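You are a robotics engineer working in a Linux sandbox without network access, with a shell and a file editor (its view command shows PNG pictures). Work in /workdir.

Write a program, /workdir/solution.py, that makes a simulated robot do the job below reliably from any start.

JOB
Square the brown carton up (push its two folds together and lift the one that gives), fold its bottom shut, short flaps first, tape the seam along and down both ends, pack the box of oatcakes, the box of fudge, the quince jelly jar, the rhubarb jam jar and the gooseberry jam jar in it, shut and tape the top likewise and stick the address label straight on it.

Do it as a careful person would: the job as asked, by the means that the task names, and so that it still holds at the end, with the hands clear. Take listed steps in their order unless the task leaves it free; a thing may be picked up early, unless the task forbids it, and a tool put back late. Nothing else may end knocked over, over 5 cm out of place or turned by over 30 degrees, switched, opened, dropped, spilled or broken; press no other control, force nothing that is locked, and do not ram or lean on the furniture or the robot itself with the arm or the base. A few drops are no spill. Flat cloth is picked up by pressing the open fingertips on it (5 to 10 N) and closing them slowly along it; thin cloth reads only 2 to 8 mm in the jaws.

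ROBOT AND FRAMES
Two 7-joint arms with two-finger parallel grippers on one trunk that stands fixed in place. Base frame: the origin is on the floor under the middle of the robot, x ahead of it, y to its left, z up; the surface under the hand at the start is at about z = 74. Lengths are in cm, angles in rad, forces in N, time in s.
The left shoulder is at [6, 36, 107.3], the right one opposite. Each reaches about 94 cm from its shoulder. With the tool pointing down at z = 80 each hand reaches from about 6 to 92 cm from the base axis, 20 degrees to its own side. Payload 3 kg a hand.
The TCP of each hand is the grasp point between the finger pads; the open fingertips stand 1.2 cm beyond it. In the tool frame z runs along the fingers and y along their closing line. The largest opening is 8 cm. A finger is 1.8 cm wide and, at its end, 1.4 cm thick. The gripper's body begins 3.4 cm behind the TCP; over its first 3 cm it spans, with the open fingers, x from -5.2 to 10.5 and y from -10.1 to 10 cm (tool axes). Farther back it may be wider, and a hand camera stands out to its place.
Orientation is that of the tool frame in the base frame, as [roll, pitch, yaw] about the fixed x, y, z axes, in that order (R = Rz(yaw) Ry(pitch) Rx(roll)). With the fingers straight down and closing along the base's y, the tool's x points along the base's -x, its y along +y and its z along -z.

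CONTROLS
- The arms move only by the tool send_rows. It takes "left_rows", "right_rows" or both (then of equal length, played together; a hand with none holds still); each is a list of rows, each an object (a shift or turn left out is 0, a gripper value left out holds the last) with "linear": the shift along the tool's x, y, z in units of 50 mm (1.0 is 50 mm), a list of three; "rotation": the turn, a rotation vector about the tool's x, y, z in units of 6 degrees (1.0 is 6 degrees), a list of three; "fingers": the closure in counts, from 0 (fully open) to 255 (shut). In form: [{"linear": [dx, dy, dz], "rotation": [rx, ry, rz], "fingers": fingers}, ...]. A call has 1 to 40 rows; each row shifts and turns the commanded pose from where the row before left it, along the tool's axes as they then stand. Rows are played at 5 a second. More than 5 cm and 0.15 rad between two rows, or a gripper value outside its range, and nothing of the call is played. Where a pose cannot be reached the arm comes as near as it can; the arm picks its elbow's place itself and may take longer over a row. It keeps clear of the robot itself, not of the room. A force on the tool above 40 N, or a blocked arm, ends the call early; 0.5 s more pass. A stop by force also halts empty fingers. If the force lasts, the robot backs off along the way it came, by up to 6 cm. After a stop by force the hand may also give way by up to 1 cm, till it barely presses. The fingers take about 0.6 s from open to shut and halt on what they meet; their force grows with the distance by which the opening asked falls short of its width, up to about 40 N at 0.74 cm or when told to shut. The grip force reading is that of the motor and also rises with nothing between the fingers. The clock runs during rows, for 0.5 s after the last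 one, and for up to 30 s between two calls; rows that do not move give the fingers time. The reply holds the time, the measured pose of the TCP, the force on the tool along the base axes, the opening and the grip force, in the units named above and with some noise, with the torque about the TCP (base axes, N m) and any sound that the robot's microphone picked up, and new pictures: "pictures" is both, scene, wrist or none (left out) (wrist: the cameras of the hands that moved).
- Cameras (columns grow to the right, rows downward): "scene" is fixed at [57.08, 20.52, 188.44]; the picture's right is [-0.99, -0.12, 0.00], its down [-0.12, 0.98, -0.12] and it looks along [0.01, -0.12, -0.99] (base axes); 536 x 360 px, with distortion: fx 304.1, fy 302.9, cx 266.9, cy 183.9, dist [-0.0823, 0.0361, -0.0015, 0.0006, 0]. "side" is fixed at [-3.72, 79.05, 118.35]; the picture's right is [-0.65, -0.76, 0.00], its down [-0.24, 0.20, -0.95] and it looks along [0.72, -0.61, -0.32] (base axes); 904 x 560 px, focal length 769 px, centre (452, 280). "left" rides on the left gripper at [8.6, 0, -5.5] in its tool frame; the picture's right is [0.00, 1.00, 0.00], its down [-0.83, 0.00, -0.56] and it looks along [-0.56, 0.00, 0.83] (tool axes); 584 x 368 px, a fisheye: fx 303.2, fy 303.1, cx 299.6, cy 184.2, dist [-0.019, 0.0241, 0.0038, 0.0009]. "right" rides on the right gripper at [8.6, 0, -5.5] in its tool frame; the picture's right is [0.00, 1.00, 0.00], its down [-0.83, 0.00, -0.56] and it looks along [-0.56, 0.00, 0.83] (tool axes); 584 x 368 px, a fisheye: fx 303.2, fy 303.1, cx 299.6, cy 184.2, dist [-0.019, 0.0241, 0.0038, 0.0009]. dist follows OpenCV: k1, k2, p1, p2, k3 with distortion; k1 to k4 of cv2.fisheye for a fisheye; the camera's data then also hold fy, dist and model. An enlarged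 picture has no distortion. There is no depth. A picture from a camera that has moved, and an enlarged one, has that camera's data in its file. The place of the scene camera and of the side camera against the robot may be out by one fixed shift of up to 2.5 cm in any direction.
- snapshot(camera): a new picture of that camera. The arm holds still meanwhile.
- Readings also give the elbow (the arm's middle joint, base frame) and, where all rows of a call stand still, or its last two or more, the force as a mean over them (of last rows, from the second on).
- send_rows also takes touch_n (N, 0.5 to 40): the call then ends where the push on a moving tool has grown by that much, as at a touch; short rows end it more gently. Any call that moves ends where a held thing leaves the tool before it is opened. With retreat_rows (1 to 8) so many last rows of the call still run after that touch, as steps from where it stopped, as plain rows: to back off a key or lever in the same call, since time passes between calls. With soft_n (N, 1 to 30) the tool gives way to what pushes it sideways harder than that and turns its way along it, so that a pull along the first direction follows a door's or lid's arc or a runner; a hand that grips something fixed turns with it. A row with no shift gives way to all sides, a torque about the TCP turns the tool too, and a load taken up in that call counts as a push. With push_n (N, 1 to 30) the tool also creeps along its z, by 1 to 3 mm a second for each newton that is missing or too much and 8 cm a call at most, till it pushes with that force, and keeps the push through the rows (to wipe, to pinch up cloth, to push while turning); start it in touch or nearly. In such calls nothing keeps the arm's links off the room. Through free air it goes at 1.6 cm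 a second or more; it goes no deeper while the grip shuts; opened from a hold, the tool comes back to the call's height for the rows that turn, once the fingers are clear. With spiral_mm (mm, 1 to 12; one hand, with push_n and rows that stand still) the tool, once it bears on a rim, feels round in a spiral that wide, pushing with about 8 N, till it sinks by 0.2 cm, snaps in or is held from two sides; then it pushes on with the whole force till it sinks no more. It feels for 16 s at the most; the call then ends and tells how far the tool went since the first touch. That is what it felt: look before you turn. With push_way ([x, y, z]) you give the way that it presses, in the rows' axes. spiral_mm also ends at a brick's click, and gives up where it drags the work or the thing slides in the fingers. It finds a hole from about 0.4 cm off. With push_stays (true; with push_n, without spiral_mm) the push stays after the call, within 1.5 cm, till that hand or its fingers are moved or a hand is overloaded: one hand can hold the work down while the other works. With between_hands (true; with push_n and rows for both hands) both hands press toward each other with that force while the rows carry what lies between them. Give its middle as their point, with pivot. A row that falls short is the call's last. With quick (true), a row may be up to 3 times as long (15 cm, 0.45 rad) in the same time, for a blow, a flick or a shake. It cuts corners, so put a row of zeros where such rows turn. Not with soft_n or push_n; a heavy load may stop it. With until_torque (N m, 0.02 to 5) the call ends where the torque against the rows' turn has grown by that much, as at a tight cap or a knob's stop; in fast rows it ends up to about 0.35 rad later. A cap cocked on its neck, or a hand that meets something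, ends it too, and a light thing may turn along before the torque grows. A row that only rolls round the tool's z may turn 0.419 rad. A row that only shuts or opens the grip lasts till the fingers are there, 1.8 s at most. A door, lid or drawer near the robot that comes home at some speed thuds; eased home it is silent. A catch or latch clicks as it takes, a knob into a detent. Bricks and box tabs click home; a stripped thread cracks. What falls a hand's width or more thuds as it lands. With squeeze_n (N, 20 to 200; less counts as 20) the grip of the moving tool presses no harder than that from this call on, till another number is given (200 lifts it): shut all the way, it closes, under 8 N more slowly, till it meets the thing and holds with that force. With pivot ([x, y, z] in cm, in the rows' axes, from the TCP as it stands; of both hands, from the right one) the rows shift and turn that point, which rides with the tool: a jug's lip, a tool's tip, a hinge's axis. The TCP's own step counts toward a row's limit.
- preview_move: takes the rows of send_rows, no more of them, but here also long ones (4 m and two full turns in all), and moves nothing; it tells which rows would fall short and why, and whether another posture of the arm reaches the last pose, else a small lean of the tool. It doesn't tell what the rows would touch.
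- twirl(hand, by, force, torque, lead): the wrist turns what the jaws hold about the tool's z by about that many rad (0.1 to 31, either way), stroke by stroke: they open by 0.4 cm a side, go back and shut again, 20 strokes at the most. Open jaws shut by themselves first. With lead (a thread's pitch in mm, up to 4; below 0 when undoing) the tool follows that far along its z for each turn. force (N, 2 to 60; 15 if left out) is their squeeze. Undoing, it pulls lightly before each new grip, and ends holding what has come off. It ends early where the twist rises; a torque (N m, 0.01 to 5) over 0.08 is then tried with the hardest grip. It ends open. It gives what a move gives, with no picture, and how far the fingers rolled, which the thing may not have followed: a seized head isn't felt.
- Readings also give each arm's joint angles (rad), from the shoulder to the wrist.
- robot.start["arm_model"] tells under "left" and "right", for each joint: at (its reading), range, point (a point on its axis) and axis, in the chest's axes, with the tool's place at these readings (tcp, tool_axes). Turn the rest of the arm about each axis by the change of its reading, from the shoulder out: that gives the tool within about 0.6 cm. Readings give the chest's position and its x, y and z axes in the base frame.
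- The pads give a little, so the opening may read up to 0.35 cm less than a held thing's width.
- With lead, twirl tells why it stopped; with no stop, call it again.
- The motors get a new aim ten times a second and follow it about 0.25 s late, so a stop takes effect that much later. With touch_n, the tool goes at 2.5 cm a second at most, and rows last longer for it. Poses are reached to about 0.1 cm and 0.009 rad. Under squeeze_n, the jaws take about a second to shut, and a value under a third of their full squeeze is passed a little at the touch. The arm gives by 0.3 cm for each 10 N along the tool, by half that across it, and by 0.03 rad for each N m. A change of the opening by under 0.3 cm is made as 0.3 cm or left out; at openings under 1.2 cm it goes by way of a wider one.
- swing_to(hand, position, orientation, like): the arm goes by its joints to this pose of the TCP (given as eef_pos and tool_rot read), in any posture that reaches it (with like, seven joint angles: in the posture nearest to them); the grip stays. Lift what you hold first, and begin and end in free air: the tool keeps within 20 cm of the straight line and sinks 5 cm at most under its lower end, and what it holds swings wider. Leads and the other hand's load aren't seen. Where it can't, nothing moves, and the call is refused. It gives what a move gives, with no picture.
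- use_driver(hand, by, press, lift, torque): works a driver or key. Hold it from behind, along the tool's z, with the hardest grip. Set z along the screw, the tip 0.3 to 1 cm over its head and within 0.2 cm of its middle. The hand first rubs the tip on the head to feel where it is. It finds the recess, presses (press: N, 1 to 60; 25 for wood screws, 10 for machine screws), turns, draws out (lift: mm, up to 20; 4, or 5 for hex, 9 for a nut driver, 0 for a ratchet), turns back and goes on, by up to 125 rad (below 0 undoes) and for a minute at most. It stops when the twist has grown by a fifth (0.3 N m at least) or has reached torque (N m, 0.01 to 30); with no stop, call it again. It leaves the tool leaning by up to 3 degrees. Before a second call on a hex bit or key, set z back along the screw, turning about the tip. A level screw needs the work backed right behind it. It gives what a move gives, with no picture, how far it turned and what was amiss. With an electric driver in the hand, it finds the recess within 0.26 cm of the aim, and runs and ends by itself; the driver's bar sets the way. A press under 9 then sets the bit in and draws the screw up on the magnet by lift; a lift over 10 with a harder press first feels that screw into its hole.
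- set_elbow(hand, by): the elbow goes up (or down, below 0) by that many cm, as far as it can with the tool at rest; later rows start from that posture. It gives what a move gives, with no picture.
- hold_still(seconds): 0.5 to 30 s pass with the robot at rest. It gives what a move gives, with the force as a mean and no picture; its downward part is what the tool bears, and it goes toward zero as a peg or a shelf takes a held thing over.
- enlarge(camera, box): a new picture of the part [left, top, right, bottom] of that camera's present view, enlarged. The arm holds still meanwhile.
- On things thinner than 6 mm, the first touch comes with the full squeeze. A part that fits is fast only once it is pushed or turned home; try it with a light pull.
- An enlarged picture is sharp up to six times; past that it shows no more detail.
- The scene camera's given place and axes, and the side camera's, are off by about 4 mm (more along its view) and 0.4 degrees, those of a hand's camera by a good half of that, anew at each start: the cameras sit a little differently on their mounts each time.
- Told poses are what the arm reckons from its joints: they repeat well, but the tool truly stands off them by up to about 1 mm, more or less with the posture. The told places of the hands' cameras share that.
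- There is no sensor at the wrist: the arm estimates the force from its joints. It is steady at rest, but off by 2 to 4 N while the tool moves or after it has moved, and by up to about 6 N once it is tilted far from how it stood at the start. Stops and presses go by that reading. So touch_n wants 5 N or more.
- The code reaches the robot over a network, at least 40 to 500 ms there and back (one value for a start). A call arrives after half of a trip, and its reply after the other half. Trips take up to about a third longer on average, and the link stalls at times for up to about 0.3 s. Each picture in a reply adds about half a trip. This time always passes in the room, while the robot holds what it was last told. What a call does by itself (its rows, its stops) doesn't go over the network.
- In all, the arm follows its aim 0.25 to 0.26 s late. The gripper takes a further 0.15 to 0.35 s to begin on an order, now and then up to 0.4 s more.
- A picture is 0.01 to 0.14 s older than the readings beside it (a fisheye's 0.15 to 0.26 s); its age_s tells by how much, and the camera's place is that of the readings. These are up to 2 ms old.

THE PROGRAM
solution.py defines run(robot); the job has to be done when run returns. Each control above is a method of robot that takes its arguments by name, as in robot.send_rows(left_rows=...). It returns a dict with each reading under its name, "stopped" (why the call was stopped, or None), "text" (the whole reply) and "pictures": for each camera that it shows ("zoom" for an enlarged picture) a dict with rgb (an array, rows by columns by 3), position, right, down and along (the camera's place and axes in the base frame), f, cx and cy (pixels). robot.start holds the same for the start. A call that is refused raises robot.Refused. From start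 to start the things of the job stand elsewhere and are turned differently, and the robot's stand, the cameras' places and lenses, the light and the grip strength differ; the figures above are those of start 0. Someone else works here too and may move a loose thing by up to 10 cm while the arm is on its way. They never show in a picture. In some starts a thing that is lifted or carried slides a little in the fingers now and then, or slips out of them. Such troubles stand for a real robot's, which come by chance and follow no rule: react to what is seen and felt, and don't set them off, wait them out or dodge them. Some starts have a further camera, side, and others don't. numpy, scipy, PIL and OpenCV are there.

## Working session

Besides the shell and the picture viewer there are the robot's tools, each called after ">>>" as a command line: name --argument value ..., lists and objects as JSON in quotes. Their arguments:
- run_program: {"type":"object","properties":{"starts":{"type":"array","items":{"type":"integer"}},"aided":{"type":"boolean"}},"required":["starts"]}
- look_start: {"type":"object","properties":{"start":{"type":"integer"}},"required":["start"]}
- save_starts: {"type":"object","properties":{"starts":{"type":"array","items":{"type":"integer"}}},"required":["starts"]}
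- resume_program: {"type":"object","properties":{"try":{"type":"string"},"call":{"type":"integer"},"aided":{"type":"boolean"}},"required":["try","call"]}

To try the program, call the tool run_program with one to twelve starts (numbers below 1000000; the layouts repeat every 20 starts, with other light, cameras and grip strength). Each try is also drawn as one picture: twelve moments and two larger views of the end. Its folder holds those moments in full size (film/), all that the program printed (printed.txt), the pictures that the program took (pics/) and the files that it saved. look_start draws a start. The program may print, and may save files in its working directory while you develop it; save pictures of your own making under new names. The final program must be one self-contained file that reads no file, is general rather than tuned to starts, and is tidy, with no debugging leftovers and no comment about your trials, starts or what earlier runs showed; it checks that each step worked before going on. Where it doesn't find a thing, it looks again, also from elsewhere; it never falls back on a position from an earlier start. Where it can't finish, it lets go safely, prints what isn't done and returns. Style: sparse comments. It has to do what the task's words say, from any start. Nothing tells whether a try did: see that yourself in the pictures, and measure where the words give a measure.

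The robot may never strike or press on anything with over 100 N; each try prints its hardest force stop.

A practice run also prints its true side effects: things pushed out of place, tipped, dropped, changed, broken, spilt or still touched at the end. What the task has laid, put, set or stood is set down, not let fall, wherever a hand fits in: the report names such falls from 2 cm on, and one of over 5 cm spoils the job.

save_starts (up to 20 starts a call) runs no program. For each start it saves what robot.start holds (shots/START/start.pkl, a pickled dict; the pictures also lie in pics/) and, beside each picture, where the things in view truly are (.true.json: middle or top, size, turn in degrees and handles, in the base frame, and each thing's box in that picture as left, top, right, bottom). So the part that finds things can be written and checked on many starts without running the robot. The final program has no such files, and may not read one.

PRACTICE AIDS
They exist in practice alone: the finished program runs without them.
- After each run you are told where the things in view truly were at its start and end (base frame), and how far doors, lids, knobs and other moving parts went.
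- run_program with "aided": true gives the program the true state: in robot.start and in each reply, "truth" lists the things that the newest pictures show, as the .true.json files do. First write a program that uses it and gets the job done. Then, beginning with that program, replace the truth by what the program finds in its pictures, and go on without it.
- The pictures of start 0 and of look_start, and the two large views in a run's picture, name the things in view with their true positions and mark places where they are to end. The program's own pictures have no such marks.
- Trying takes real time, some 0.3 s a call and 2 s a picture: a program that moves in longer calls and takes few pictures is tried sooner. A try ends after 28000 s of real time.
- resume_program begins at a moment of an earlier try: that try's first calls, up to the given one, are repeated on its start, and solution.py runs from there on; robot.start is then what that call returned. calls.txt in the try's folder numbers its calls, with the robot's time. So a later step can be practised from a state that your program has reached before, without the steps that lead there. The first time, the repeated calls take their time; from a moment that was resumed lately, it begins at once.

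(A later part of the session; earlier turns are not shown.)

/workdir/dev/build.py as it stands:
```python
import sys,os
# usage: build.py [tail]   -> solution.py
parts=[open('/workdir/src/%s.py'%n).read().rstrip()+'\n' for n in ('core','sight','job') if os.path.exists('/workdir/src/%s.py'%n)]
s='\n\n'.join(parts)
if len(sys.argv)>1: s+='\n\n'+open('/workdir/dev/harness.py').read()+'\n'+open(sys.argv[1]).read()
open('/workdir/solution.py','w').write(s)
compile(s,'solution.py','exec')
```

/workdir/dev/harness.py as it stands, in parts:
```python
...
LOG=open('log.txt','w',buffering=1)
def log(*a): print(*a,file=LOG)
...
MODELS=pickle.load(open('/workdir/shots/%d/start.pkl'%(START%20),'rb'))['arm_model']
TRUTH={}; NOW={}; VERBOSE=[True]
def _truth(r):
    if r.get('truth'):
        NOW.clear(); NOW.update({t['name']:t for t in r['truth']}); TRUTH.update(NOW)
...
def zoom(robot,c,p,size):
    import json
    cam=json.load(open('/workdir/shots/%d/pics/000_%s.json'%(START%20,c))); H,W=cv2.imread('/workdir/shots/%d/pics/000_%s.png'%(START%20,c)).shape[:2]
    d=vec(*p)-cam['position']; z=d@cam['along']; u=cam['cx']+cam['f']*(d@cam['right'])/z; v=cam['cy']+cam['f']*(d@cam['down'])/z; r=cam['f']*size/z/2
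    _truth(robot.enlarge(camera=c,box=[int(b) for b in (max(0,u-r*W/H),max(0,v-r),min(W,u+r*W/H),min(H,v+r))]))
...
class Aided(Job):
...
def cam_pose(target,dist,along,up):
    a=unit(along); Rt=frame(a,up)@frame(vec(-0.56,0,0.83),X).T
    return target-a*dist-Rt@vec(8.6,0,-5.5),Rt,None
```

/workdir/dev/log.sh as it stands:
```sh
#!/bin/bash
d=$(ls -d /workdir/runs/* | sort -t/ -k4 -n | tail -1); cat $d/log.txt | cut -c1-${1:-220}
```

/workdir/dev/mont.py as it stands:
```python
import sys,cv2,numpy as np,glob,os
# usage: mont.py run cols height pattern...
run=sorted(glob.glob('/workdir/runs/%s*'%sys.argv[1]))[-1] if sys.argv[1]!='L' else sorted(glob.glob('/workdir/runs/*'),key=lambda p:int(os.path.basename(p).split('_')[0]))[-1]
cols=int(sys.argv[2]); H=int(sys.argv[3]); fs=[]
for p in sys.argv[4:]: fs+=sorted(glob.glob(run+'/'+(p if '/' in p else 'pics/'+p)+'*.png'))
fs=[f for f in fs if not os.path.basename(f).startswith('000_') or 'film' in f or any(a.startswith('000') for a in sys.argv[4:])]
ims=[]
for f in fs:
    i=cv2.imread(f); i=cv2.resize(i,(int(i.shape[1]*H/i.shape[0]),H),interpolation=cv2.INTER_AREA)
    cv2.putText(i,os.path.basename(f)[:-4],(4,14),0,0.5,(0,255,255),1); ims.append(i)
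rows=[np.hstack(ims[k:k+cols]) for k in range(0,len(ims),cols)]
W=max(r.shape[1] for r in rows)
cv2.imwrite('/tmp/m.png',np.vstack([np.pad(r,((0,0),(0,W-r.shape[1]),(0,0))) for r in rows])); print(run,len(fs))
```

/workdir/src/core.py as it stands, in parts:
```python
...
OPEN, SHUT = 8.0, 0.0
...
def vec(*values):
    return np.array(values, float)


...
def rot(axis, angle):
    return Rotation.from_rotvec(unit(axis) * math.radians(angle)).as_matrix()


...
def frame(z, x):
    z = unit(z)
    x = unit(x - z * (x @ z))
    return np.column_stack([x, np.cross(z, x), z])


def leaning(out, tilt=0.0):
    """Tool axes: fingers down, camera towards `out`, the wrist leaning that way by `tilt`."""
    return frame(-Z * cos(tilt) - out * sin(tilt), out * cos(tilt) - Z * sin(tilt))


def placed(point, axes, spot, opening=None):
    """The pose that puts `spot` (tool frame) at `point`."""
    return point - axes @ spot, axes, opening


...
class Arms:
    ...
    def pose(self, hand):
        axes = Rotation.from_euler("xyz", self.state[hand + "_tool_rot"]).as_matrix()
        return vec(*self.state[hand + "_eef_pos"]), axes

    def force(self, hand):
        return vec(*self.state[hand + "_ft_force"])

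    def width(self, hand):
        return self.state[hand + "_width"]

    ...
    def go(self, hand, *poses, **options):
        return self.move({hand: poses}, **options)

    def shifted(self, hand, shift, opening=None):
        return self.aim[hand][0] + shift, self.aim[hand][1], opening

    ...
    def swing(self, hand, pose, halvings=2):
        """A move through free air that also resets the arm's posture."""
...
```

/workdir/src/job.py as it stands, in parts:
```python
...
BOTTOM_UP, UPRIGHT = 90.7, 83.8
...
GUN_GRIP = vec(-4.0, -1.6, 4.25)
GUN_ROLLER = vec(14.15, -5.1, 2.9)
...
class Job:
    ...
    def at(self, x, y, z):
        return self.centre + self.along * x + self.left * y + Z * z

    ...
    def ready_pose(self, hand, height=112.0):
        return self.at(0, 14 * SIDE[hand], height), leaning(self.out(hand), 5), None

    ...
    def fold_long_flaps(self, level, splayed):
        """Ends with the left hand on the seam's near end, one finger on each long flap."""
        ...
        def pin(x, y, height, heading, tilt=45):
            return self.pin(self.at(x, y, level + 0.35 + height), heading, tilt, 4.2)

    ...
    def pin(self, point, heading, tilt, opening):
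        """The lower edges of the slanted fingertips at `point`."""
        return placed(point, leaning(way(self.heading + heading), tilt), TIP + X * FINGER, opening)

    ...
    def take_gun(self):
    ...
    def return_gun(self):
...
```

View /tmp/m.png

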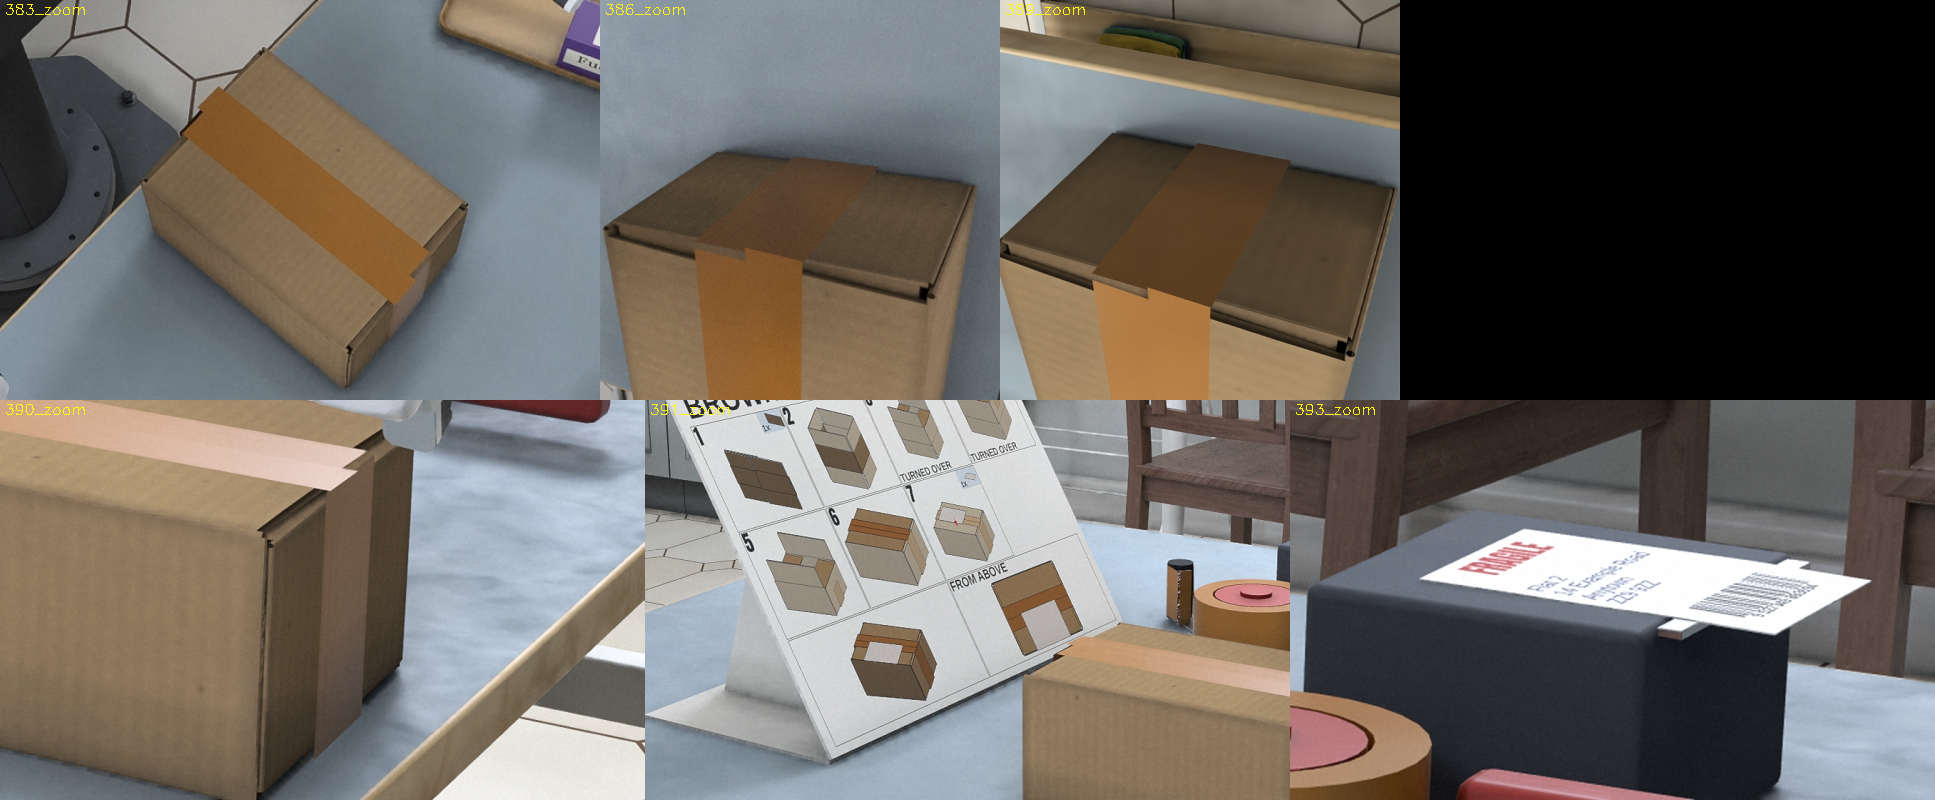

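```bash
cd /workdir && cat > /tmp/t.py <<'E'
def trial(robot):
    j=Aided(robot,MODELS); j.centre=vec(49.7,1.1,0); j.heading=-.5; a=j.arms; self=j; level=UPRIGHT
    VERBOSE[0]=False
    j.fold_long_flaps(UPRIGHT,True); j.take_gun()
    roller = leaning(-X).T @ (GUN_ROLLER - GUN_GRIP)
    def gun(x, z, lean, y=0): return placed(self.at(x, y, level + 0.35 + z), rot(self.left, -lean) @ frame(self.left, Z), roller)
    def steady(height): return self.pin(self.at(4, 5.5, level + 0.35 + height), 90, 45, OPEN)
    def st(*v):
        r=robot.send_rows(right_rows=[{}]) if 0 else None
        n=len(a.sounds); _log=globals()['log']; globals()['log']=lambda *x:None
        a.go('right',gun(*v),step=.5); globals()['log']=_log
        print(v,[s[7:] for s in a.sounds[n:]] or '',np.round(a.force('right')).astype(int),end='; ',file=LOG)
    a.swing("right", gun(10, 94 - level, 10, -14))
    a.go("right", gun(13.5, 94 - level, 10, -4), gun(13.5, 1, 10), gun(13, -4.4, 10))
    for x in (12,11.6,11.2,10.7): st(x,-4.4,10)
    for z in (-4,-3.6,-3.2,-2.8,-2.4,-2,-1.6,-1.2,-.8,-.4,0): st(10.7,z,10)
    st(10.5,.5,10)
    for x in (10,9.3,8.6,7.9,7.2,6.5,5.8,5.1,4.5): st(x,.8,10)
    log()
    a.go("left", a.shifted("left", Z * 4), self.pin(self.at(-5, 12, level + 8), 90, 15, OPEN),self.pin(self.at(0, 20, level + 10), 90, 45, OPEN))
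    a.go("right", gun(0, 0.8, 12), gun(-5, 0.8, 22), gun(-9, 0.8, 38), step=0.8)
    a.go("left", steady(4), steady(1)); a.go("left", steady(-0.6), step=0.4)
    for v in ((-10.5,.8,50),(-12.4,.6,58),(-12.4,-1.3,60),(-11,-1.3,60)): st(*v)
    for z in (-1.7,-2.1,-2.5,-2.9,-3.3,-3.7,-4.1,-4.4): st(-11,z,60)
    for l in (56,52,49,46,43,40,38): st(-11.1,-4.4,l)
    st(-14,-4.4,38); log()
    zoom(robot,'side',j.at(-10,0,79),14)
    a.go("right", gun(-14, 4, 30), step=2)
    a.go("left", steady(5), (steady(14)[0] + self.left * 12, *steady(0)[1:]))
    a.go("right", gun(-4, 94 - level, 20, -6), gun(8, 94 - level, 10, -16)); j.return_gun()
    a.swing('right',cam_pose(j.at(10.3,0,79),26,vec(-.45,.35,-.8),X)); robot.enlarge(camera='right',box=[200,110,400,250])
    a.swing('right',j.ready_pose('right'))
    zoom(robot,'side',j.at(-10,0,79),14)
E
python3 dev/build.py /tmp/t.py
```

```text
(no output)
```

>>> resume_program --try "runs/042_start10" --call 276 --aided true

```text
start 10: the program ran to its end; ended at 517 s after 17 calls; force stops 0; side effects: parcel back top is still touched; parcel front top is still touched; picture: runs/046_start10/film.png
truly, at the start (base frame, cm): brown carton middle [50.5, -1.3, 74.2], turned -94.0 degrees; box of oatcakes middle [65.4, 41.2, 77.4], turned -73.0 degrees; brown carton inside top [46.3, -1.0, 81.3], turned -94.0 degrees; box of fudge middle [59.1, 31.9, 77.1], turned -73.0 degrees; quince jelly jar middle [46.0, 37.8, 77.5], turned -73.0 degrees; rhubarb jam jar middle [49.7, 29.5, 77.5], turned -73.0 degrees; gooseberry jam jar middle [54.6, 40.5, 77.5], turned -73.0 degrees; address label middle [55.2, -48.4, 81.5], turned -92.0 degrees; preserves tray middle [56.4, 36.4, 74.5], turned -73.0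 degrees; brown carton left bottom flap middle [42.7, 2.3, 74.8], turned to 0.0 degrees (shut 90.0, open 0.0); brown carton front bottom flap middle [42.1, -0.7, 74.2], turned to 0.0 degrees (shut 90.0, open 0.0); brown carton back bottom flap middle [41.1, -14.6, 75.1], turned to 0.0 degrees (shut 90.0, open 0.0); brown carton left wall middle [50.7, 1.7, 74.8], turned to 2.0 degrees (shut 90.0, open 0.0); brown carton back wall middle [49.5, -15.2, 75.1], turned to 178.0 degrees (shut 90.0, open 0.0); brown carton right bottom flap middle [41.3, -17.7, 74.4], turned to -0.0 degrees (shut 90.0, open 0.0); brown carton left top flap middle [58.6, 1.1, 74.8], turned to 0.0 degrees (shut 90.0, open 0.0)
truly, at the end (base frame, cm): brown carton middle [49.9, 8.7, 79.0], turned 0.0 degrees; box of oatcakes middle [45.7, -3.3, 77.7], turned 178.0 degrees; box of fudge middle [59.1, 29.6, 77.1], turned -73.0 degrees; quince jelly jar middle [55.3, 3.1, 77.8], turned -71.0 degrees; rhubarb jam jar middle [50.0, 3.0, 77.4], turned -71.0 degrees; gooseberry jam jar middle [44.4, 2.9, 77.8], turned -70.0 degrees; address label middle [55.1, -48.4, 81.5], turned -92.0 degrees; brown carton left top flap middle [43.6, 1.6, 83.4], turned to 89.6 degrees (shut 90.0, open 0.0); brown carton front top flap middle [49.9, 5.1, 84.0], turned to 87.2 degrees (shut 90.0, open 0.0); brown carton back top flap middle [50.6, -2.1, 84.0], turned to 87.0 degrees (shut 90.0, open 0.0); brown carton left wall middle [40.1, 1.4, 79.0], turned to 87.4 degrees (shut 90.0, open 0.0); brown carton back wall middle [50.6, -5.7, 79.0], turned to 92.6 degrees (shut 90.0, open 0.0); brown carton left bottom flap middle [43.7, 1.6, 74.5], turned to 89.7 degrees (shut 90.0, open 0.0); brown carton right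 top flap middle [56.9, 1.4, 83.4], turned to 89.6 degrees (shut 90.0, open 0.0); brown carton front bottom flap middle [49.9, 5.1, 74.2], turned to 90.0 degrees (shut 90.0, open 0.0); brown carton back bottom flap middle [50.6, -2.1, 74.2], turned to 90.0 degrees (shut 90.0, open 0.0)
truly, parts that move: brown carton left bottom flap turns from 90 (shut) to 0 (open) degrees: 0 at the start, 0 to 89.7 on the way, 89.7 at the end; brown carton front bottom flap turns from 90 (shut) to 0 (open) degrees: 0 at the start, 0 to 90 on the way, 90 at the end; brown carton back bottom flap turns from 90 (shut) to 0 (open) degrees: 0 at the start, 0 to 90 on the way, 90 at the end; brown carton left wall turns from 90 (shut) to 0 (open) degrees: 2 at the start, 2 to 87.4 on the way, 87.4 at the end; brown carton back wall turns from 90 (shut) to 0 (open) degrees: 178 at the start, 92.6 to 178 on the way, 92.6 at the end; brown carton right bottom flap turns from 90 (shut) to 0 (open) degrees: -0 at the start, -0 to 89.7 on the way, 89.7 at the end; brown carton left top flap turns from 90 (shut) to 0 (open) degrees: 0 at the start, 0 to 89.7 on the way, 89.6 at the end; brown carton front top flap turns from 90 (shut) to 0 (open) degrees: -69.2 at the start, -69.2 to 88.3 on the way, 87.2 at the end
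```

```bash
cd /workdir && dev/log.sh 2000;  python3 dev/mont.py L 3 300 '*zoom'
```

```text
trial:527 t=517 L[45.3  1.  85.7] F[-2 -2  6] w4.2 R[ 53.3 -32.2 106.9] F[ 2  0 -2] w0.0 | [49.8, 8.6, 79.0] 0.0/90 bt=86 ft=87 lt=90 rt=90 heard: thud stopped (right hand): the held thing left the tool; the commanded pose is now the measured one
FAILED Traceback (most recent call last):
  File "solution.py", line 496, in run
    try: trial(robot)
         ~~~~~^^^^^^^
  File "solution.py", line 527, in trial
    a.swing("right", gun(10, 94 - level, 10, -14))
    ~~~~~~~^^^^^^^^^^^^^^^^^^^^^^^^^^^^^^^^^^^^^^^
  File "solution.py", line 202, in swing
    raise Trouble(reply["stopped"])
<run_path>.Trouble: stopped (right hand): the held thing left the tool; the commanded pose is now the measured one
Traceback (most recent call last):
  File "/workdir/dev/mont.py", line 12, in <module>
    W=max(r.shape[1] for r in rows)
ValueError: max() iterable argument is empty
```

View /tmp/m.png

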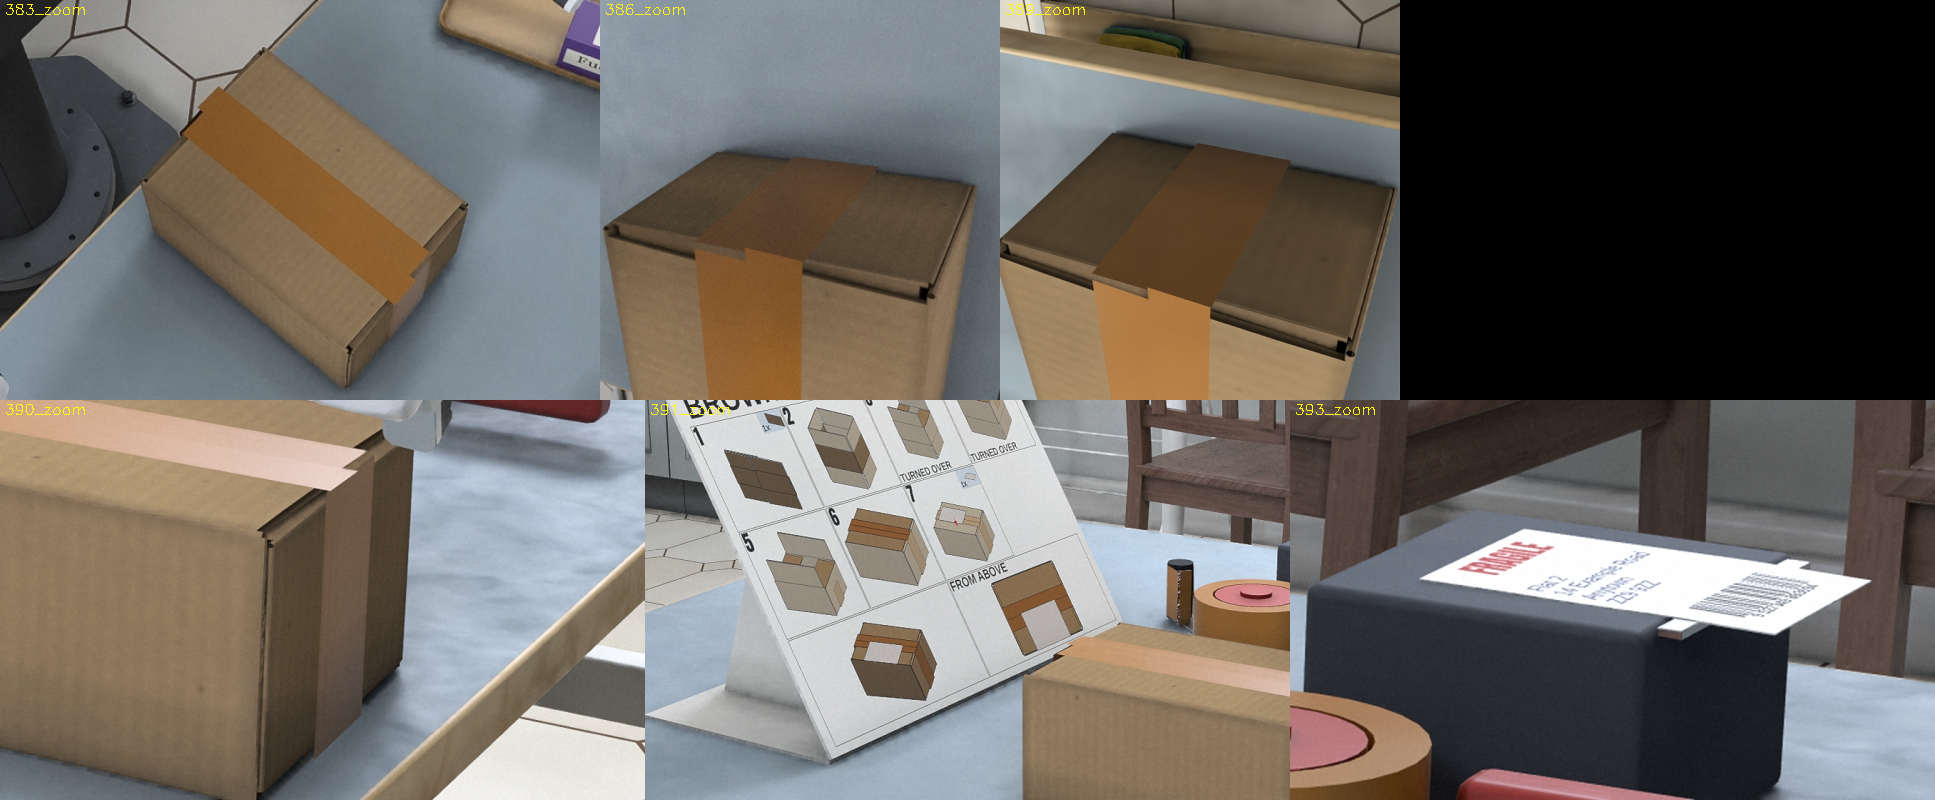

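```bash
cd /workdir && ls runs/046_start10/film; tail -8 runs/046_start10/calls.txt; cat runs/046_start10/printed.txt | tail; python3 dev/mont.py L 3 380 'film/1' 
```

```text
00_471s.png
01_471s.png
02_471s.png
03_471s.png
04_471s.png
05_471s.png
06_497s.png
07_497s.png
08_497s.png
09_497s.png
10_517s.png
11_517s.png
286 500.1 s send_rows
287 502.6 s send_rows
288 506.2 s swing_to
289 507.9 s send_rows
290 510.5 s send_rows
291 511.9 s send_rows
292 515.2 s send_rows
293 516.6 s swing_to
/workdir/runs/046_start10 2
```

View /workdir/runs/046_start10/film.png

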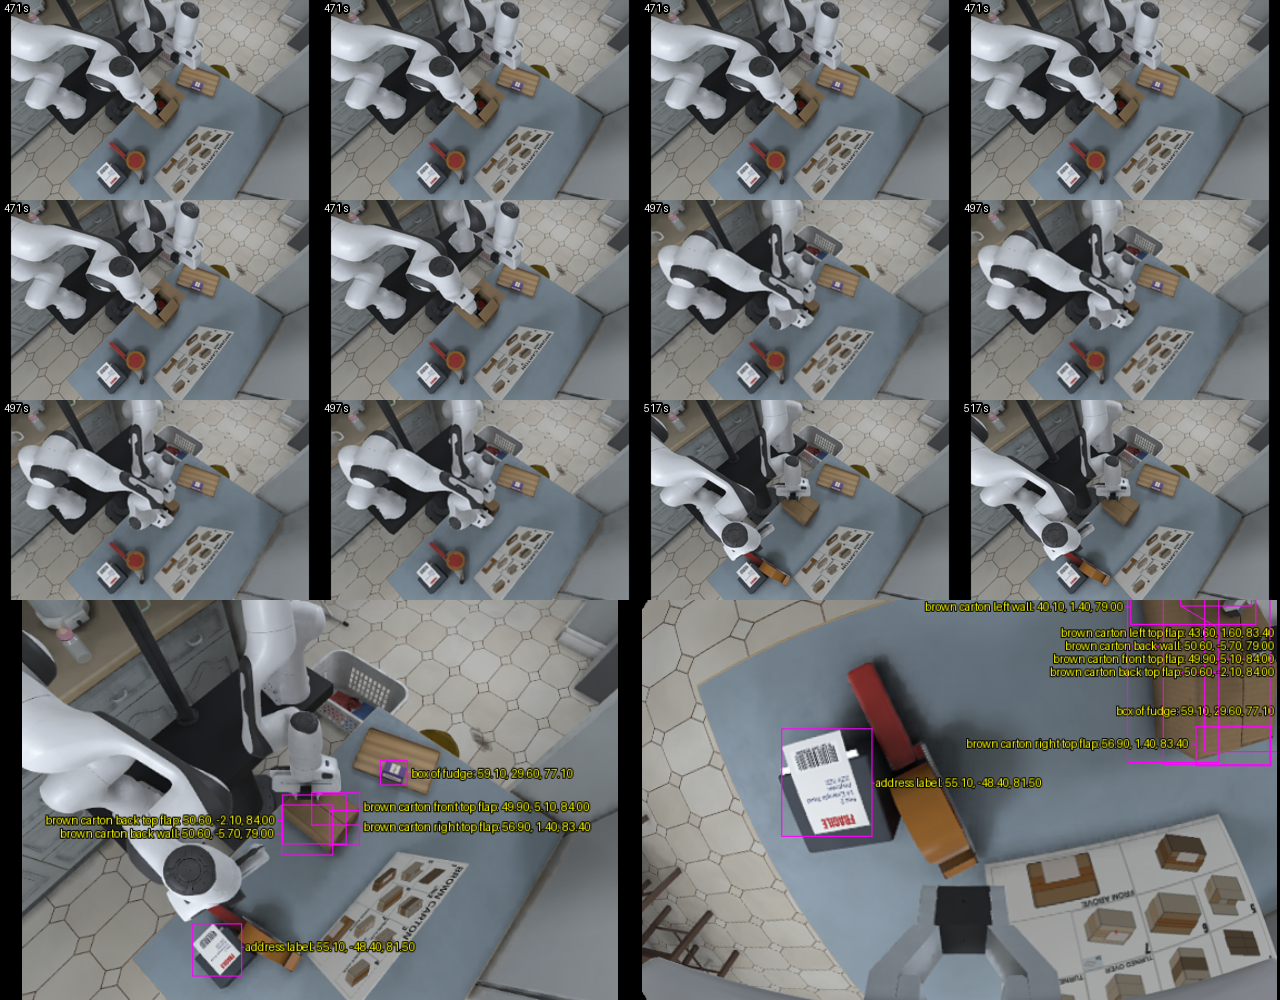

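```bash
cd /workdir; cat > /tmp/t.py <<'E'
def trial(robot):
    j=Aided(robot,MODELS); a=j.arms; j.centre=vec(52,3,0); VERBOSE[0]=False
    a.swing('right',(vec(45,-25,112),leaning(-X))); _truth(robot.snapshot(camera='right')); _truth(robot.snapshot(camera='scene'))
    def inhand():
        t=NOW.get('red tape gun')
        if not t: return None
        p,R=a.pose('right'); return np.round(R.T@(vec(*t['centre'])-p),1),t['tilt'],a.width('right'),a.state['right_grasp_force'],a.state['right_ft_torque']
    log(TRUTH.get('red tape gun'),TRUTH.get('address label'))
    for k in range(5):
        j.take_gun(); s=[inhand()]
        p,R=a.aim['right']
        a.swing('right',(vec(58,-16,112),rot(Y,-10)@frame(Y,Z))); s.append(inhand())
        a.swing('right',(p,R)); s.append(inhand()); log(k,*s)
        j.return_gun(); log('  ',NOW.get('red tape gun',{}).get('centre'))
E
python3 dev/build.py /tmp/t.py
```

```text
(no output)
```

>>> run_program --starts '[10,3,14,15]' --aided true

```text
start 10: the program ran to its end; ended at 45 s after 24 calls; force stops 0; side effects: none; picture: runs/047_start10/film.png
truly, at the start (base frame, cm): brown carton middle [50.5, -1.3, 74.2], turned -94.0 degrees; box of oatcakes middle [65.4, 41.2, 77.4], turned -73.0 degrees; brown carton inside top [46.3, -1.0, 81.3], turned -94.0 degrees; box of fudge middle [59.1, 31.9, 77.1], turned -73.0 degrees; quince jelly jar middle [46.0, 37.8, 77.5], turned -73.0 degrees; rhubarb jam jar middle [49.7, 29.5, 77.5], turned -73.0 degrees; gooseberry jam jar middle [54.6, 40.5, 77.5], turned -73.0 degrees; address label middle [55.2, -48.4, 81.5], turned -92.0 degrees; preserves tray middle [56.4, 36.4, 74.5], turned -73.0 degrees; brown carton left bottom flap middle [42.7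, 2.3, 74.8], turned to 0.0 degrees (shut 90.0, open 0.0); brown carton front bottom flap middle [42.1, -0.7, 74.2], turned to 0.0 degrees (shut 90.0, open 0.0); brown carton back bottom flap middle [41.1, -14.6, 75.1], turned to 0.0 degrees (shut 90.0, open 0.0); brown carton left wall middle [50.7, 1.7, 74.8], turned to 2.0 degrees (shut 90.0, open 0.0); brown carton back wall middle [49.5, -15.2, 75.1], turned to 178.0 degrees (shut 90.0, open 0.0); brown carton right bottom flap middle [41.3, -17.7, 74.4], turned to -0.0 degrees (shut 90.0, open 0.0); brown carton left top flap middle [58.6, 1.1, 74.8], turned to 0.0 degrees (shut 90.0, open 0.0)
truly, at the end (base frame, cm): brown carton middle [50.5, -1.3, 74.2], turned -94.0 degrees; box of oatcakes middle [65.4, 41.2, 77.4], turned -73.0 degrees; brown carton inside top [46.3, -1.0, 81.3], turned -94.0 degrees; box of fudge middle [59.1, 31.9, 77.1], turned -73.0 degrees; quince jelly jar middle [46.0, 37.8, 77.5], turned -73.0 degrees; rhubarb jam jar middle [49.7, 29.5, 77.5], turned -73.0 degrees; gooseberry jam jar middle [54.6, 40.5, 77.5], turned -73.0 degrees; address label middle [55.2, -48.4, 81.5], turned -92.0 degrees; red tape gun middle [57.7, -35.9, 76.9], turned 0.0 degrees; label feeder middle [57.7, -48.5, 77.7], turned -92.0 degrees; brown carton right top flap middle [57.2, -18.8, 74.4], turned to -0.0 degrees (shut 90.0, open 0.0); brown carton right wall middle [49.2, -18.3, 74.4], turned to 2.0 degrees (shut 90.0, open 0.0); brown carton back top flap middle [57.8, -15.8, 75.1], turned to 0.0 degrees (shut 90.0, open 0.0); brown carton back wall middle [49.5, -15.2, 75.1], turned to 178.0 degrees (shut 90.0, open 0.0); brown carton right bottom flap middle [41.3, -17.7, 74.4], turned to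 -0.0 degrees (shut 90.0, open 0.0); brown carton back bottom flap middle [41.1, -14.6, 75.1], turned to 0.0 degrees (shut 90.0, open 0.0)
truly, parts that move: brown carton left bottom flap turns from 90 (shut) to 0 (open) degrees: 0 at the start, 0 to 0 on the way, 0 at the end; brown carton front bottom flap turns from 90 (shut) to 0 (open) degrees: 0 at the start, 0 to 0 on the way, 0 at the end; brown carton back bottom flap turns from 90 (shut) to 0 (open) degrees: 0 at the start, 0 to 0 on the way, 0 at the end; brown carton left wall turns from 90 (shut) to 0 (open) degrees: 2 at the start, 2 to 2 on the way, 2 at the end; brown carton back wall turns from 90 (shut) to 0 (open) degrees: 178 at the start, 178 to 178 on the way, 178 at the end; brown carton right bottom flap turns from 90 (shut) to 0 (open) degrees: -0 at the start, -0 to -0 on the way, -0 at the end; brown carton left top flap turns from 90 (shut) to 0 (open) degrees: 0 at the start, 0 to 0 on the way, 0 at the end; brown carton back top flap turns from 90 (shut) to 0 (open) degrees: 0 at the start, 0 to 0 on the way, 0 at the end

start 3: the program ran to its end; ended at 121 s after 63 calls; force stops 0; side effects: none; picture: runs/047_start3/film.png
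truly, at the start (base frame, cm): brown carton middle [66.2, 1.9, 74.2], turned -114.0 degrees; box of oatcakes middle [79.1, 26.8, 77.4], turned -170.0 degrees; brown carton inside top [62.3, 3.6, 81.3], turned -114.0 degrees; box of fudge middle [70.6, 34.2, 77.1], turned -170.0 degrees; quince jelly jar middle [78.0, 46.5, 77.5], turned -170.0 degrees; rhubarb jam jar middle [69.3, 43.8, 77.5], turned -170.0 degrees; gooseberry jam jar middle [79.6, 37.6, 77.5], turned -169.0 degrees; address label middle [62.1, -49.6, 81.5], turned -103.0 degrees; brown carton back wall middle [60.5, -10.9, 75.1], turned to 178.0 degrees (shut 90.0, open 0.0); brown carton right wall middle [59.3, -13.6, 74.4], turned to 2.0 degrees (shut 90.0, open 0.0); brown carton right top flap middle [66.6, -16.8, 74.4], turned to -0.0 degrees (shut 90.0, open 0.0); brown carton back top flap middle [68.2, -14.2, 75.1], turned to 0.0 degrees (shut 90.0, open 0.0); brown carton right bottom flap middle [52.0, -10.4, 74.4], turned to -0.0 degrees (shut 90.0, open 0.0); brown carton back bottom flap middle [52.8, -7.5, 75.1], turned to 0.0 degrees (shut 90.0, open 0.0); red tape gun middle [64.9, -35.1, 76.9], turned 0.0 degrees; brown carton front top flap middle [73.8, -1.4, 74.2], turned to 0.0 degrees (shut 90.0, open 0.0)
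truly, at the end (base frame, cm): brown carton middle [66.2, 1.9, 74.2], turned -114.0 degrees; box of oatcakes middle [79.1, 26.8, 77.4], turned -170.0 degrees; brown carton inside top [62.3, 3.6, 81.3], turned -114.0 degrees; box of fudge middle [70.6, 34.2, 77.1], turned -170.0 degrees; quince jelly jar middle [78.0, 46.5, 77.5], turned -170.0 degrees; rhubarb jam jar middle [69.3, 43.8, 77.5], turned -170.0 degrees; gooseberry jam jar middle [79.6, 37.6, 77.5], turned -169.0 degrees; address label middle [62.1, -49.6, 81.5], turned -103.0 degrees; red tape gun middle [65.7, -34.1, 76.9], turned 0.0 degrees; label feeder middle [64.6, -50.2, 77.7], turned -103.0 degrees; brown carton right top flap middle [66.6, -16.8, 74.4], turned to -0.0 degrees (shut 90.0, open 0.0); brown carton back top flap middle [68.2, -14.2, 75.1], turned to 0.0 degrees (shut 90.0, open 0.0); brown carton right wall middle [59.3, -13.6, 74.4], turned to 2.0 degrees (shut 90.0, open 0.0); brown carton back wall middle [60.5, -10.9, 75.1], turned to 178.0 degrees (shut 90.0, open 0.0); brown carton right bottom flap middle [52.0, -10.4, 74.4], turned to -0.0 degrees (shut 90.0, open 0.0); brown carton back bottom flap middle [52.8, -7.5, 75.1], turned to 0.0 degrees (shut 90.0, open 0.0)
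truly, parts that move: brown carton back wall turns from 90 (shut) to 0 (open) degrees: 178 at the start, 178 to 178 on the way, 178 at the end; brown carton right wall turns from 90 (shut) to 0 (open) degrees: 2 at the start, 2 to 2 on the way, 2 at the end; brown carton right top flap turns from 90 (shut) to 0 (open) degrees: -0 at the start, -0 to -0 on the way, -0 at the end; brown carton back top flap turns from 90 (shut) to 0 (open) degrees: 0 at the start, 0 to 0 on the way, 0 at the end; brown carton right bottom flap turns from 90 (shut) to 0 (open) degrees: -0 at the start, -0 to -0 on the way, -0 at the end; brown carton back bottom flap turns from 90 (shut) to 0 (open) degrees: 0 at the start, 0 to 0 on the way, 0 at the end; brown carton front top flap turns from 90 (shut) to 0 (open) degrees: 0 at the start, 0 to 0 on the way, 0 at the end; brown carton front bottom flap turns from 90 (shut) to 0 (open) degrees: 0 at the start, 0 to 0 on the way, 0 at the end

start 14: the program ran to its end; ended at 132 s after 63 calls; force stops 0; side effects: none; picture: runs/047_start14/film.png
truly, at the start (base frame, cm): brown carton middle [45.4, 5.7, 74.2], turned -90.0 degrees; box of oatcakes middle [45.3, 44.0, 77.4], turned -11.0 degrees; brown carton inside top [41.2, 5.7, 81.3], turned -90.0 degrees; box of fudge middle [50.5, 34.0, 77.1], turned -11.0 degrees; quince jelly jar middle [39.2, 25.3, 77.5], turned -11.0 degrees; rhubarb jam jar middle [48.2, 24.6, 77.5], turned -11.0 degrees; gooseberry jam jar middle [40.9, 34.2, 77.5], turned -11.0 degrees; address label middle [48.9, -44.3, 81.5], turned -90.0 degrees; carton leaflet middle [75.5, -3.3, 87.3], turned -90.0 degrees; brown carton back top flap middle [53.8, -8.3, 75.1],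 turned to 0.0 degrees (shut 90.0, open 0.0); brown carton back wall middle [45.5, -8.3, 75.1], turned to 178.0 degrees (shut 90.0, open 0.0); red tape gun middle [47.5, -29.3, 76.9], turned 0.0 degrees; brown carton front top flap middle [53.8, 5.7, 74.2], turned to 0.0 degrees (shut 90.0, open 0.0); preserves tray middle [45.4, 33.8, 74.5], turned -11.0 degrees; brown carton back bottom flap middle [37.1, -8.3, 75.1], turned to 0.0 degrees (shut 90.0, open 0.0); brown carton right bottom flap middle [37.5, -11.3, 74.4], turned to -0.0 degrees (shut 90.0, open 0.0)
truly, at the end (base frame, cm): brown carton middle [45.4, 5.7, 74.2], turned -90.0 degrees; box of oatcakes middle [45.3, 44.0, 77.4], turned -11.0 degrees; brown carton inside top [41.2, 5.7, 81.3], turned -90.0 degrees; box of fudge middle [50.5, 34.0, 77.1], turned -11.0 degrees; quince jelly jar middle [39.2, 25.3, 77.5], turned -11.0 degrees; rhubarb jam jar middle [48.2, 24.6, 77.5], turned -11.0 degrees; gooseberry jam jar middle [40.9, 34.2, 77.5], turned -11.0 degrees; address label middle [48.9, -44.3, 81.5], turned -90.0 degrees; red tape gun middle [48.3, -28.8, 76.9], turned 0.0 degrees; label feeder middle [51.5, -44.3, 77.7], turned -90.0 degrees; preserves tray middle [45.4, 33.8, 74.5], turned -11.0 degrees; brown carton right wall middle [45.5, -11.3, 74.4], turned to 2.0 degrees (shut 90.0, open 0.0); brown carton right bottom flap middle [37.5, -11.3, 74.4], turned to -0.0 degrees (shut 90.0, open 0.0); brown carton back wall middle [45.5, -8.3, 75.1], turned to 178.0 degrees (shut 90.0, open 0.0); brown carton back bottom flap middle [37.1, -8.3, 75.1], turned to 0.0 degrees (shut 90.0, open 0.0); brown carton back top flap middle [53.8, -8.3, 75.1], turned to 0.0 degrees (shut 90.0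, open 0.0)
truly, parts that move: brown carton back top flap turns from 90 (shut) to 0 (open) degrees: 0 at the start, 0 to 0 on the way, 0 at the end; brown carton back wall turns from 90 (shut) to 0 (open) degrees: 178 at the start, 178 to 178 on the way, 178 at the end; brown carton front top flap turns from 90 (shut) to 0 (open) degrees: 0 at the start, 0 to 0 on the way, 0 at the end; brown carton back bottom flap turns from 90 (shut) to 0 (open) degrees: 0 at the start, 0 to 0 on the way, 0 at the end; brown carton right bottom flap turns from 90 (shut) to 0 (open) degrees: -0 at the start, -0 to -0 on the way, -0 at the end; brown carton left wall turns from 90 (shut) to 0 (open) degrees: 2 at the start, 2 to 2 on the way, 2 at the end; brown carton front bottom flap turns from 90 (shut) to 0 (open) degrees: 0 at the start, 0 to 0 on the way, 0 at the end; brown carton left top flap turns from 90 (shut) to 0 (open) degrees: 0 at the start, 0 to 0 on the way, 0 at the end

start 15: the program ran to its end; ended at 93 s after 44 calls; force stops 0; side effects: none; picture: runs/047_start15/film.png
truly, at the start (base frame, cm): brown carton middle [47.3, 6.9, 74.2], turned -103.0 degrees; box of oatcakes middle [63.6, 35.4, 77.4], turned -122.0 degrees; brown carton inside top [43.2, 7.8, 81.3], turned -103.0 degrees; box of fudge middle [52.5, 34.1, 77.1], turned -122.0 degrees; quince jelly jar middle [48.4, 47.8, 77.5], turned -122.0 degrees; rhubarb jam jar middle [44.5, 39.6, 77.5], turned -122.0 degrees; gooseberry jam jar middle [56.0, 43.0, 77.5], turned -122.0 degrees; address label middle [53.6, -46.0, 81.5], turned -87.0 degrees; carton leaflet middle [80.5, -3.3, 87.3], turned -90.0 degrees; brown carton front top flap middle [55.5,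 4.9, 74.2], turned to 0.0 degrees (shut 90.0, open 0.0); brown carton back top flap middle [52.2, -8.7, 75.1], turned to 0.0 degrees (shut 90.0, open 0.0); brown carton left top flap middle [55.8, 8.0, 74.8], turned to 0.0 degrees (shut 90.0, open 0.0); brown carton back wall middle [44.1, -6.7, 75.1], turned to 178.0 degrees (shut 90.0, open 0.0); brown carton left wall middle [48.0, 9.8, 74.8], turned to 2.0 degrees (shut 90.0, open 0.0); preserves tray middle [54.1, 38.9, 74.5], turned -122.0 degrees; red tape gun middle [53.0, -30.9, 76.9], turned -3.0 degrees
truly, at the end (base frame, cm): brown carton middle [47.3, 6.9, 74.2], turned -103.0 degrees; box of oatcakes middle [63.6, 35.4, 77.4], turned -122.0 degrees; brown carton inside top [43.2, 7.8, 81.3], turned -103.0 degrees; box of fudge middle [52.5, 34.1, 77.1], turned -122.0 degrees; quince jelly jar middle [48.4, 47.8, 77.5], turned -122.0 degrees; rhubarb jam jar middle [44.5, 39.6, 77.5], turned -122.0 degrees; gooseberry jam jar middle [56.0, 43.0, 77.5], turned -122.0 degrees; address label middle [53.6, -46.0, 81.5], turned -87.0 degrees; red tape gun middle [53.4, -31.7, 76.9], turned 1.0 degrees; label feeder middle [56.2, -45.9, 77.7], turned -87.0 degrees; brown carton right top flap middle [51.1, -11.5, 74.4], turned to -0.0 degrees (shut 90.0, open 0.0); brown carton back top flap middle [52.2, -8.7, 75.1], turned to 0.0 degrees (shut 90.0, open 0.0); brown carton right wall middle [43.4, -9.7, 74.4], turned to 2.0 degrees (shut 90.0, open 0.0); brown carton back wall middle [44.1, -6.7, 75.1], turned to 178.0 degrees (shut 90.0, open 0.0); brown carton right bottom flap middle [35.6, -7.8, 74.4], turned to -0.0 degrees (shut 90.0, open 0.0); brown carton back bottom flap middle [35.9, -4.8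, 75.1], turned to 0.0 degrees (shut 90.0, open 0.0)
truly, parts that move: brown carton front top flap turns from 90 (shut) to 0 (open) degrees: 0 at the start, 0 to 0 on the way, 0 at the end; brown carton back top flap turns from 90 (shut) to 0 (open) degrees: 0 at the start, 0 to 0 on the way, 0 at the end; brown carton left top flap turns from 90 (shut) to 0 (open) degrees: 0 at the start, 0 to 0 on the way, 0 at the end; brown carton back wall turns from 90 (shut) to 0 (open) degrees: 178 at the start, 178 to 178 on the way, 178 at the end; brown carton left wall turns from 90 (shut) to 0 (open) degrees: 2 at the start, 2 to 2 on the way, 2 at the end; brown carton right bottom flap turns from 90 (shut) to 0 (open) degrees: -0 at the start, -0 to -0 on the way, -0 at the end; brown carton back bottom flap turns from 90 (shut) to 0 (open) degrees: 0 at the start, 0 to 0 on the way, 0 at the end; brown carton right wall turns from 90 (shut) to 0 (open) degrees: 2 at the start, 2 to 2 on the way, 2 at the end
```

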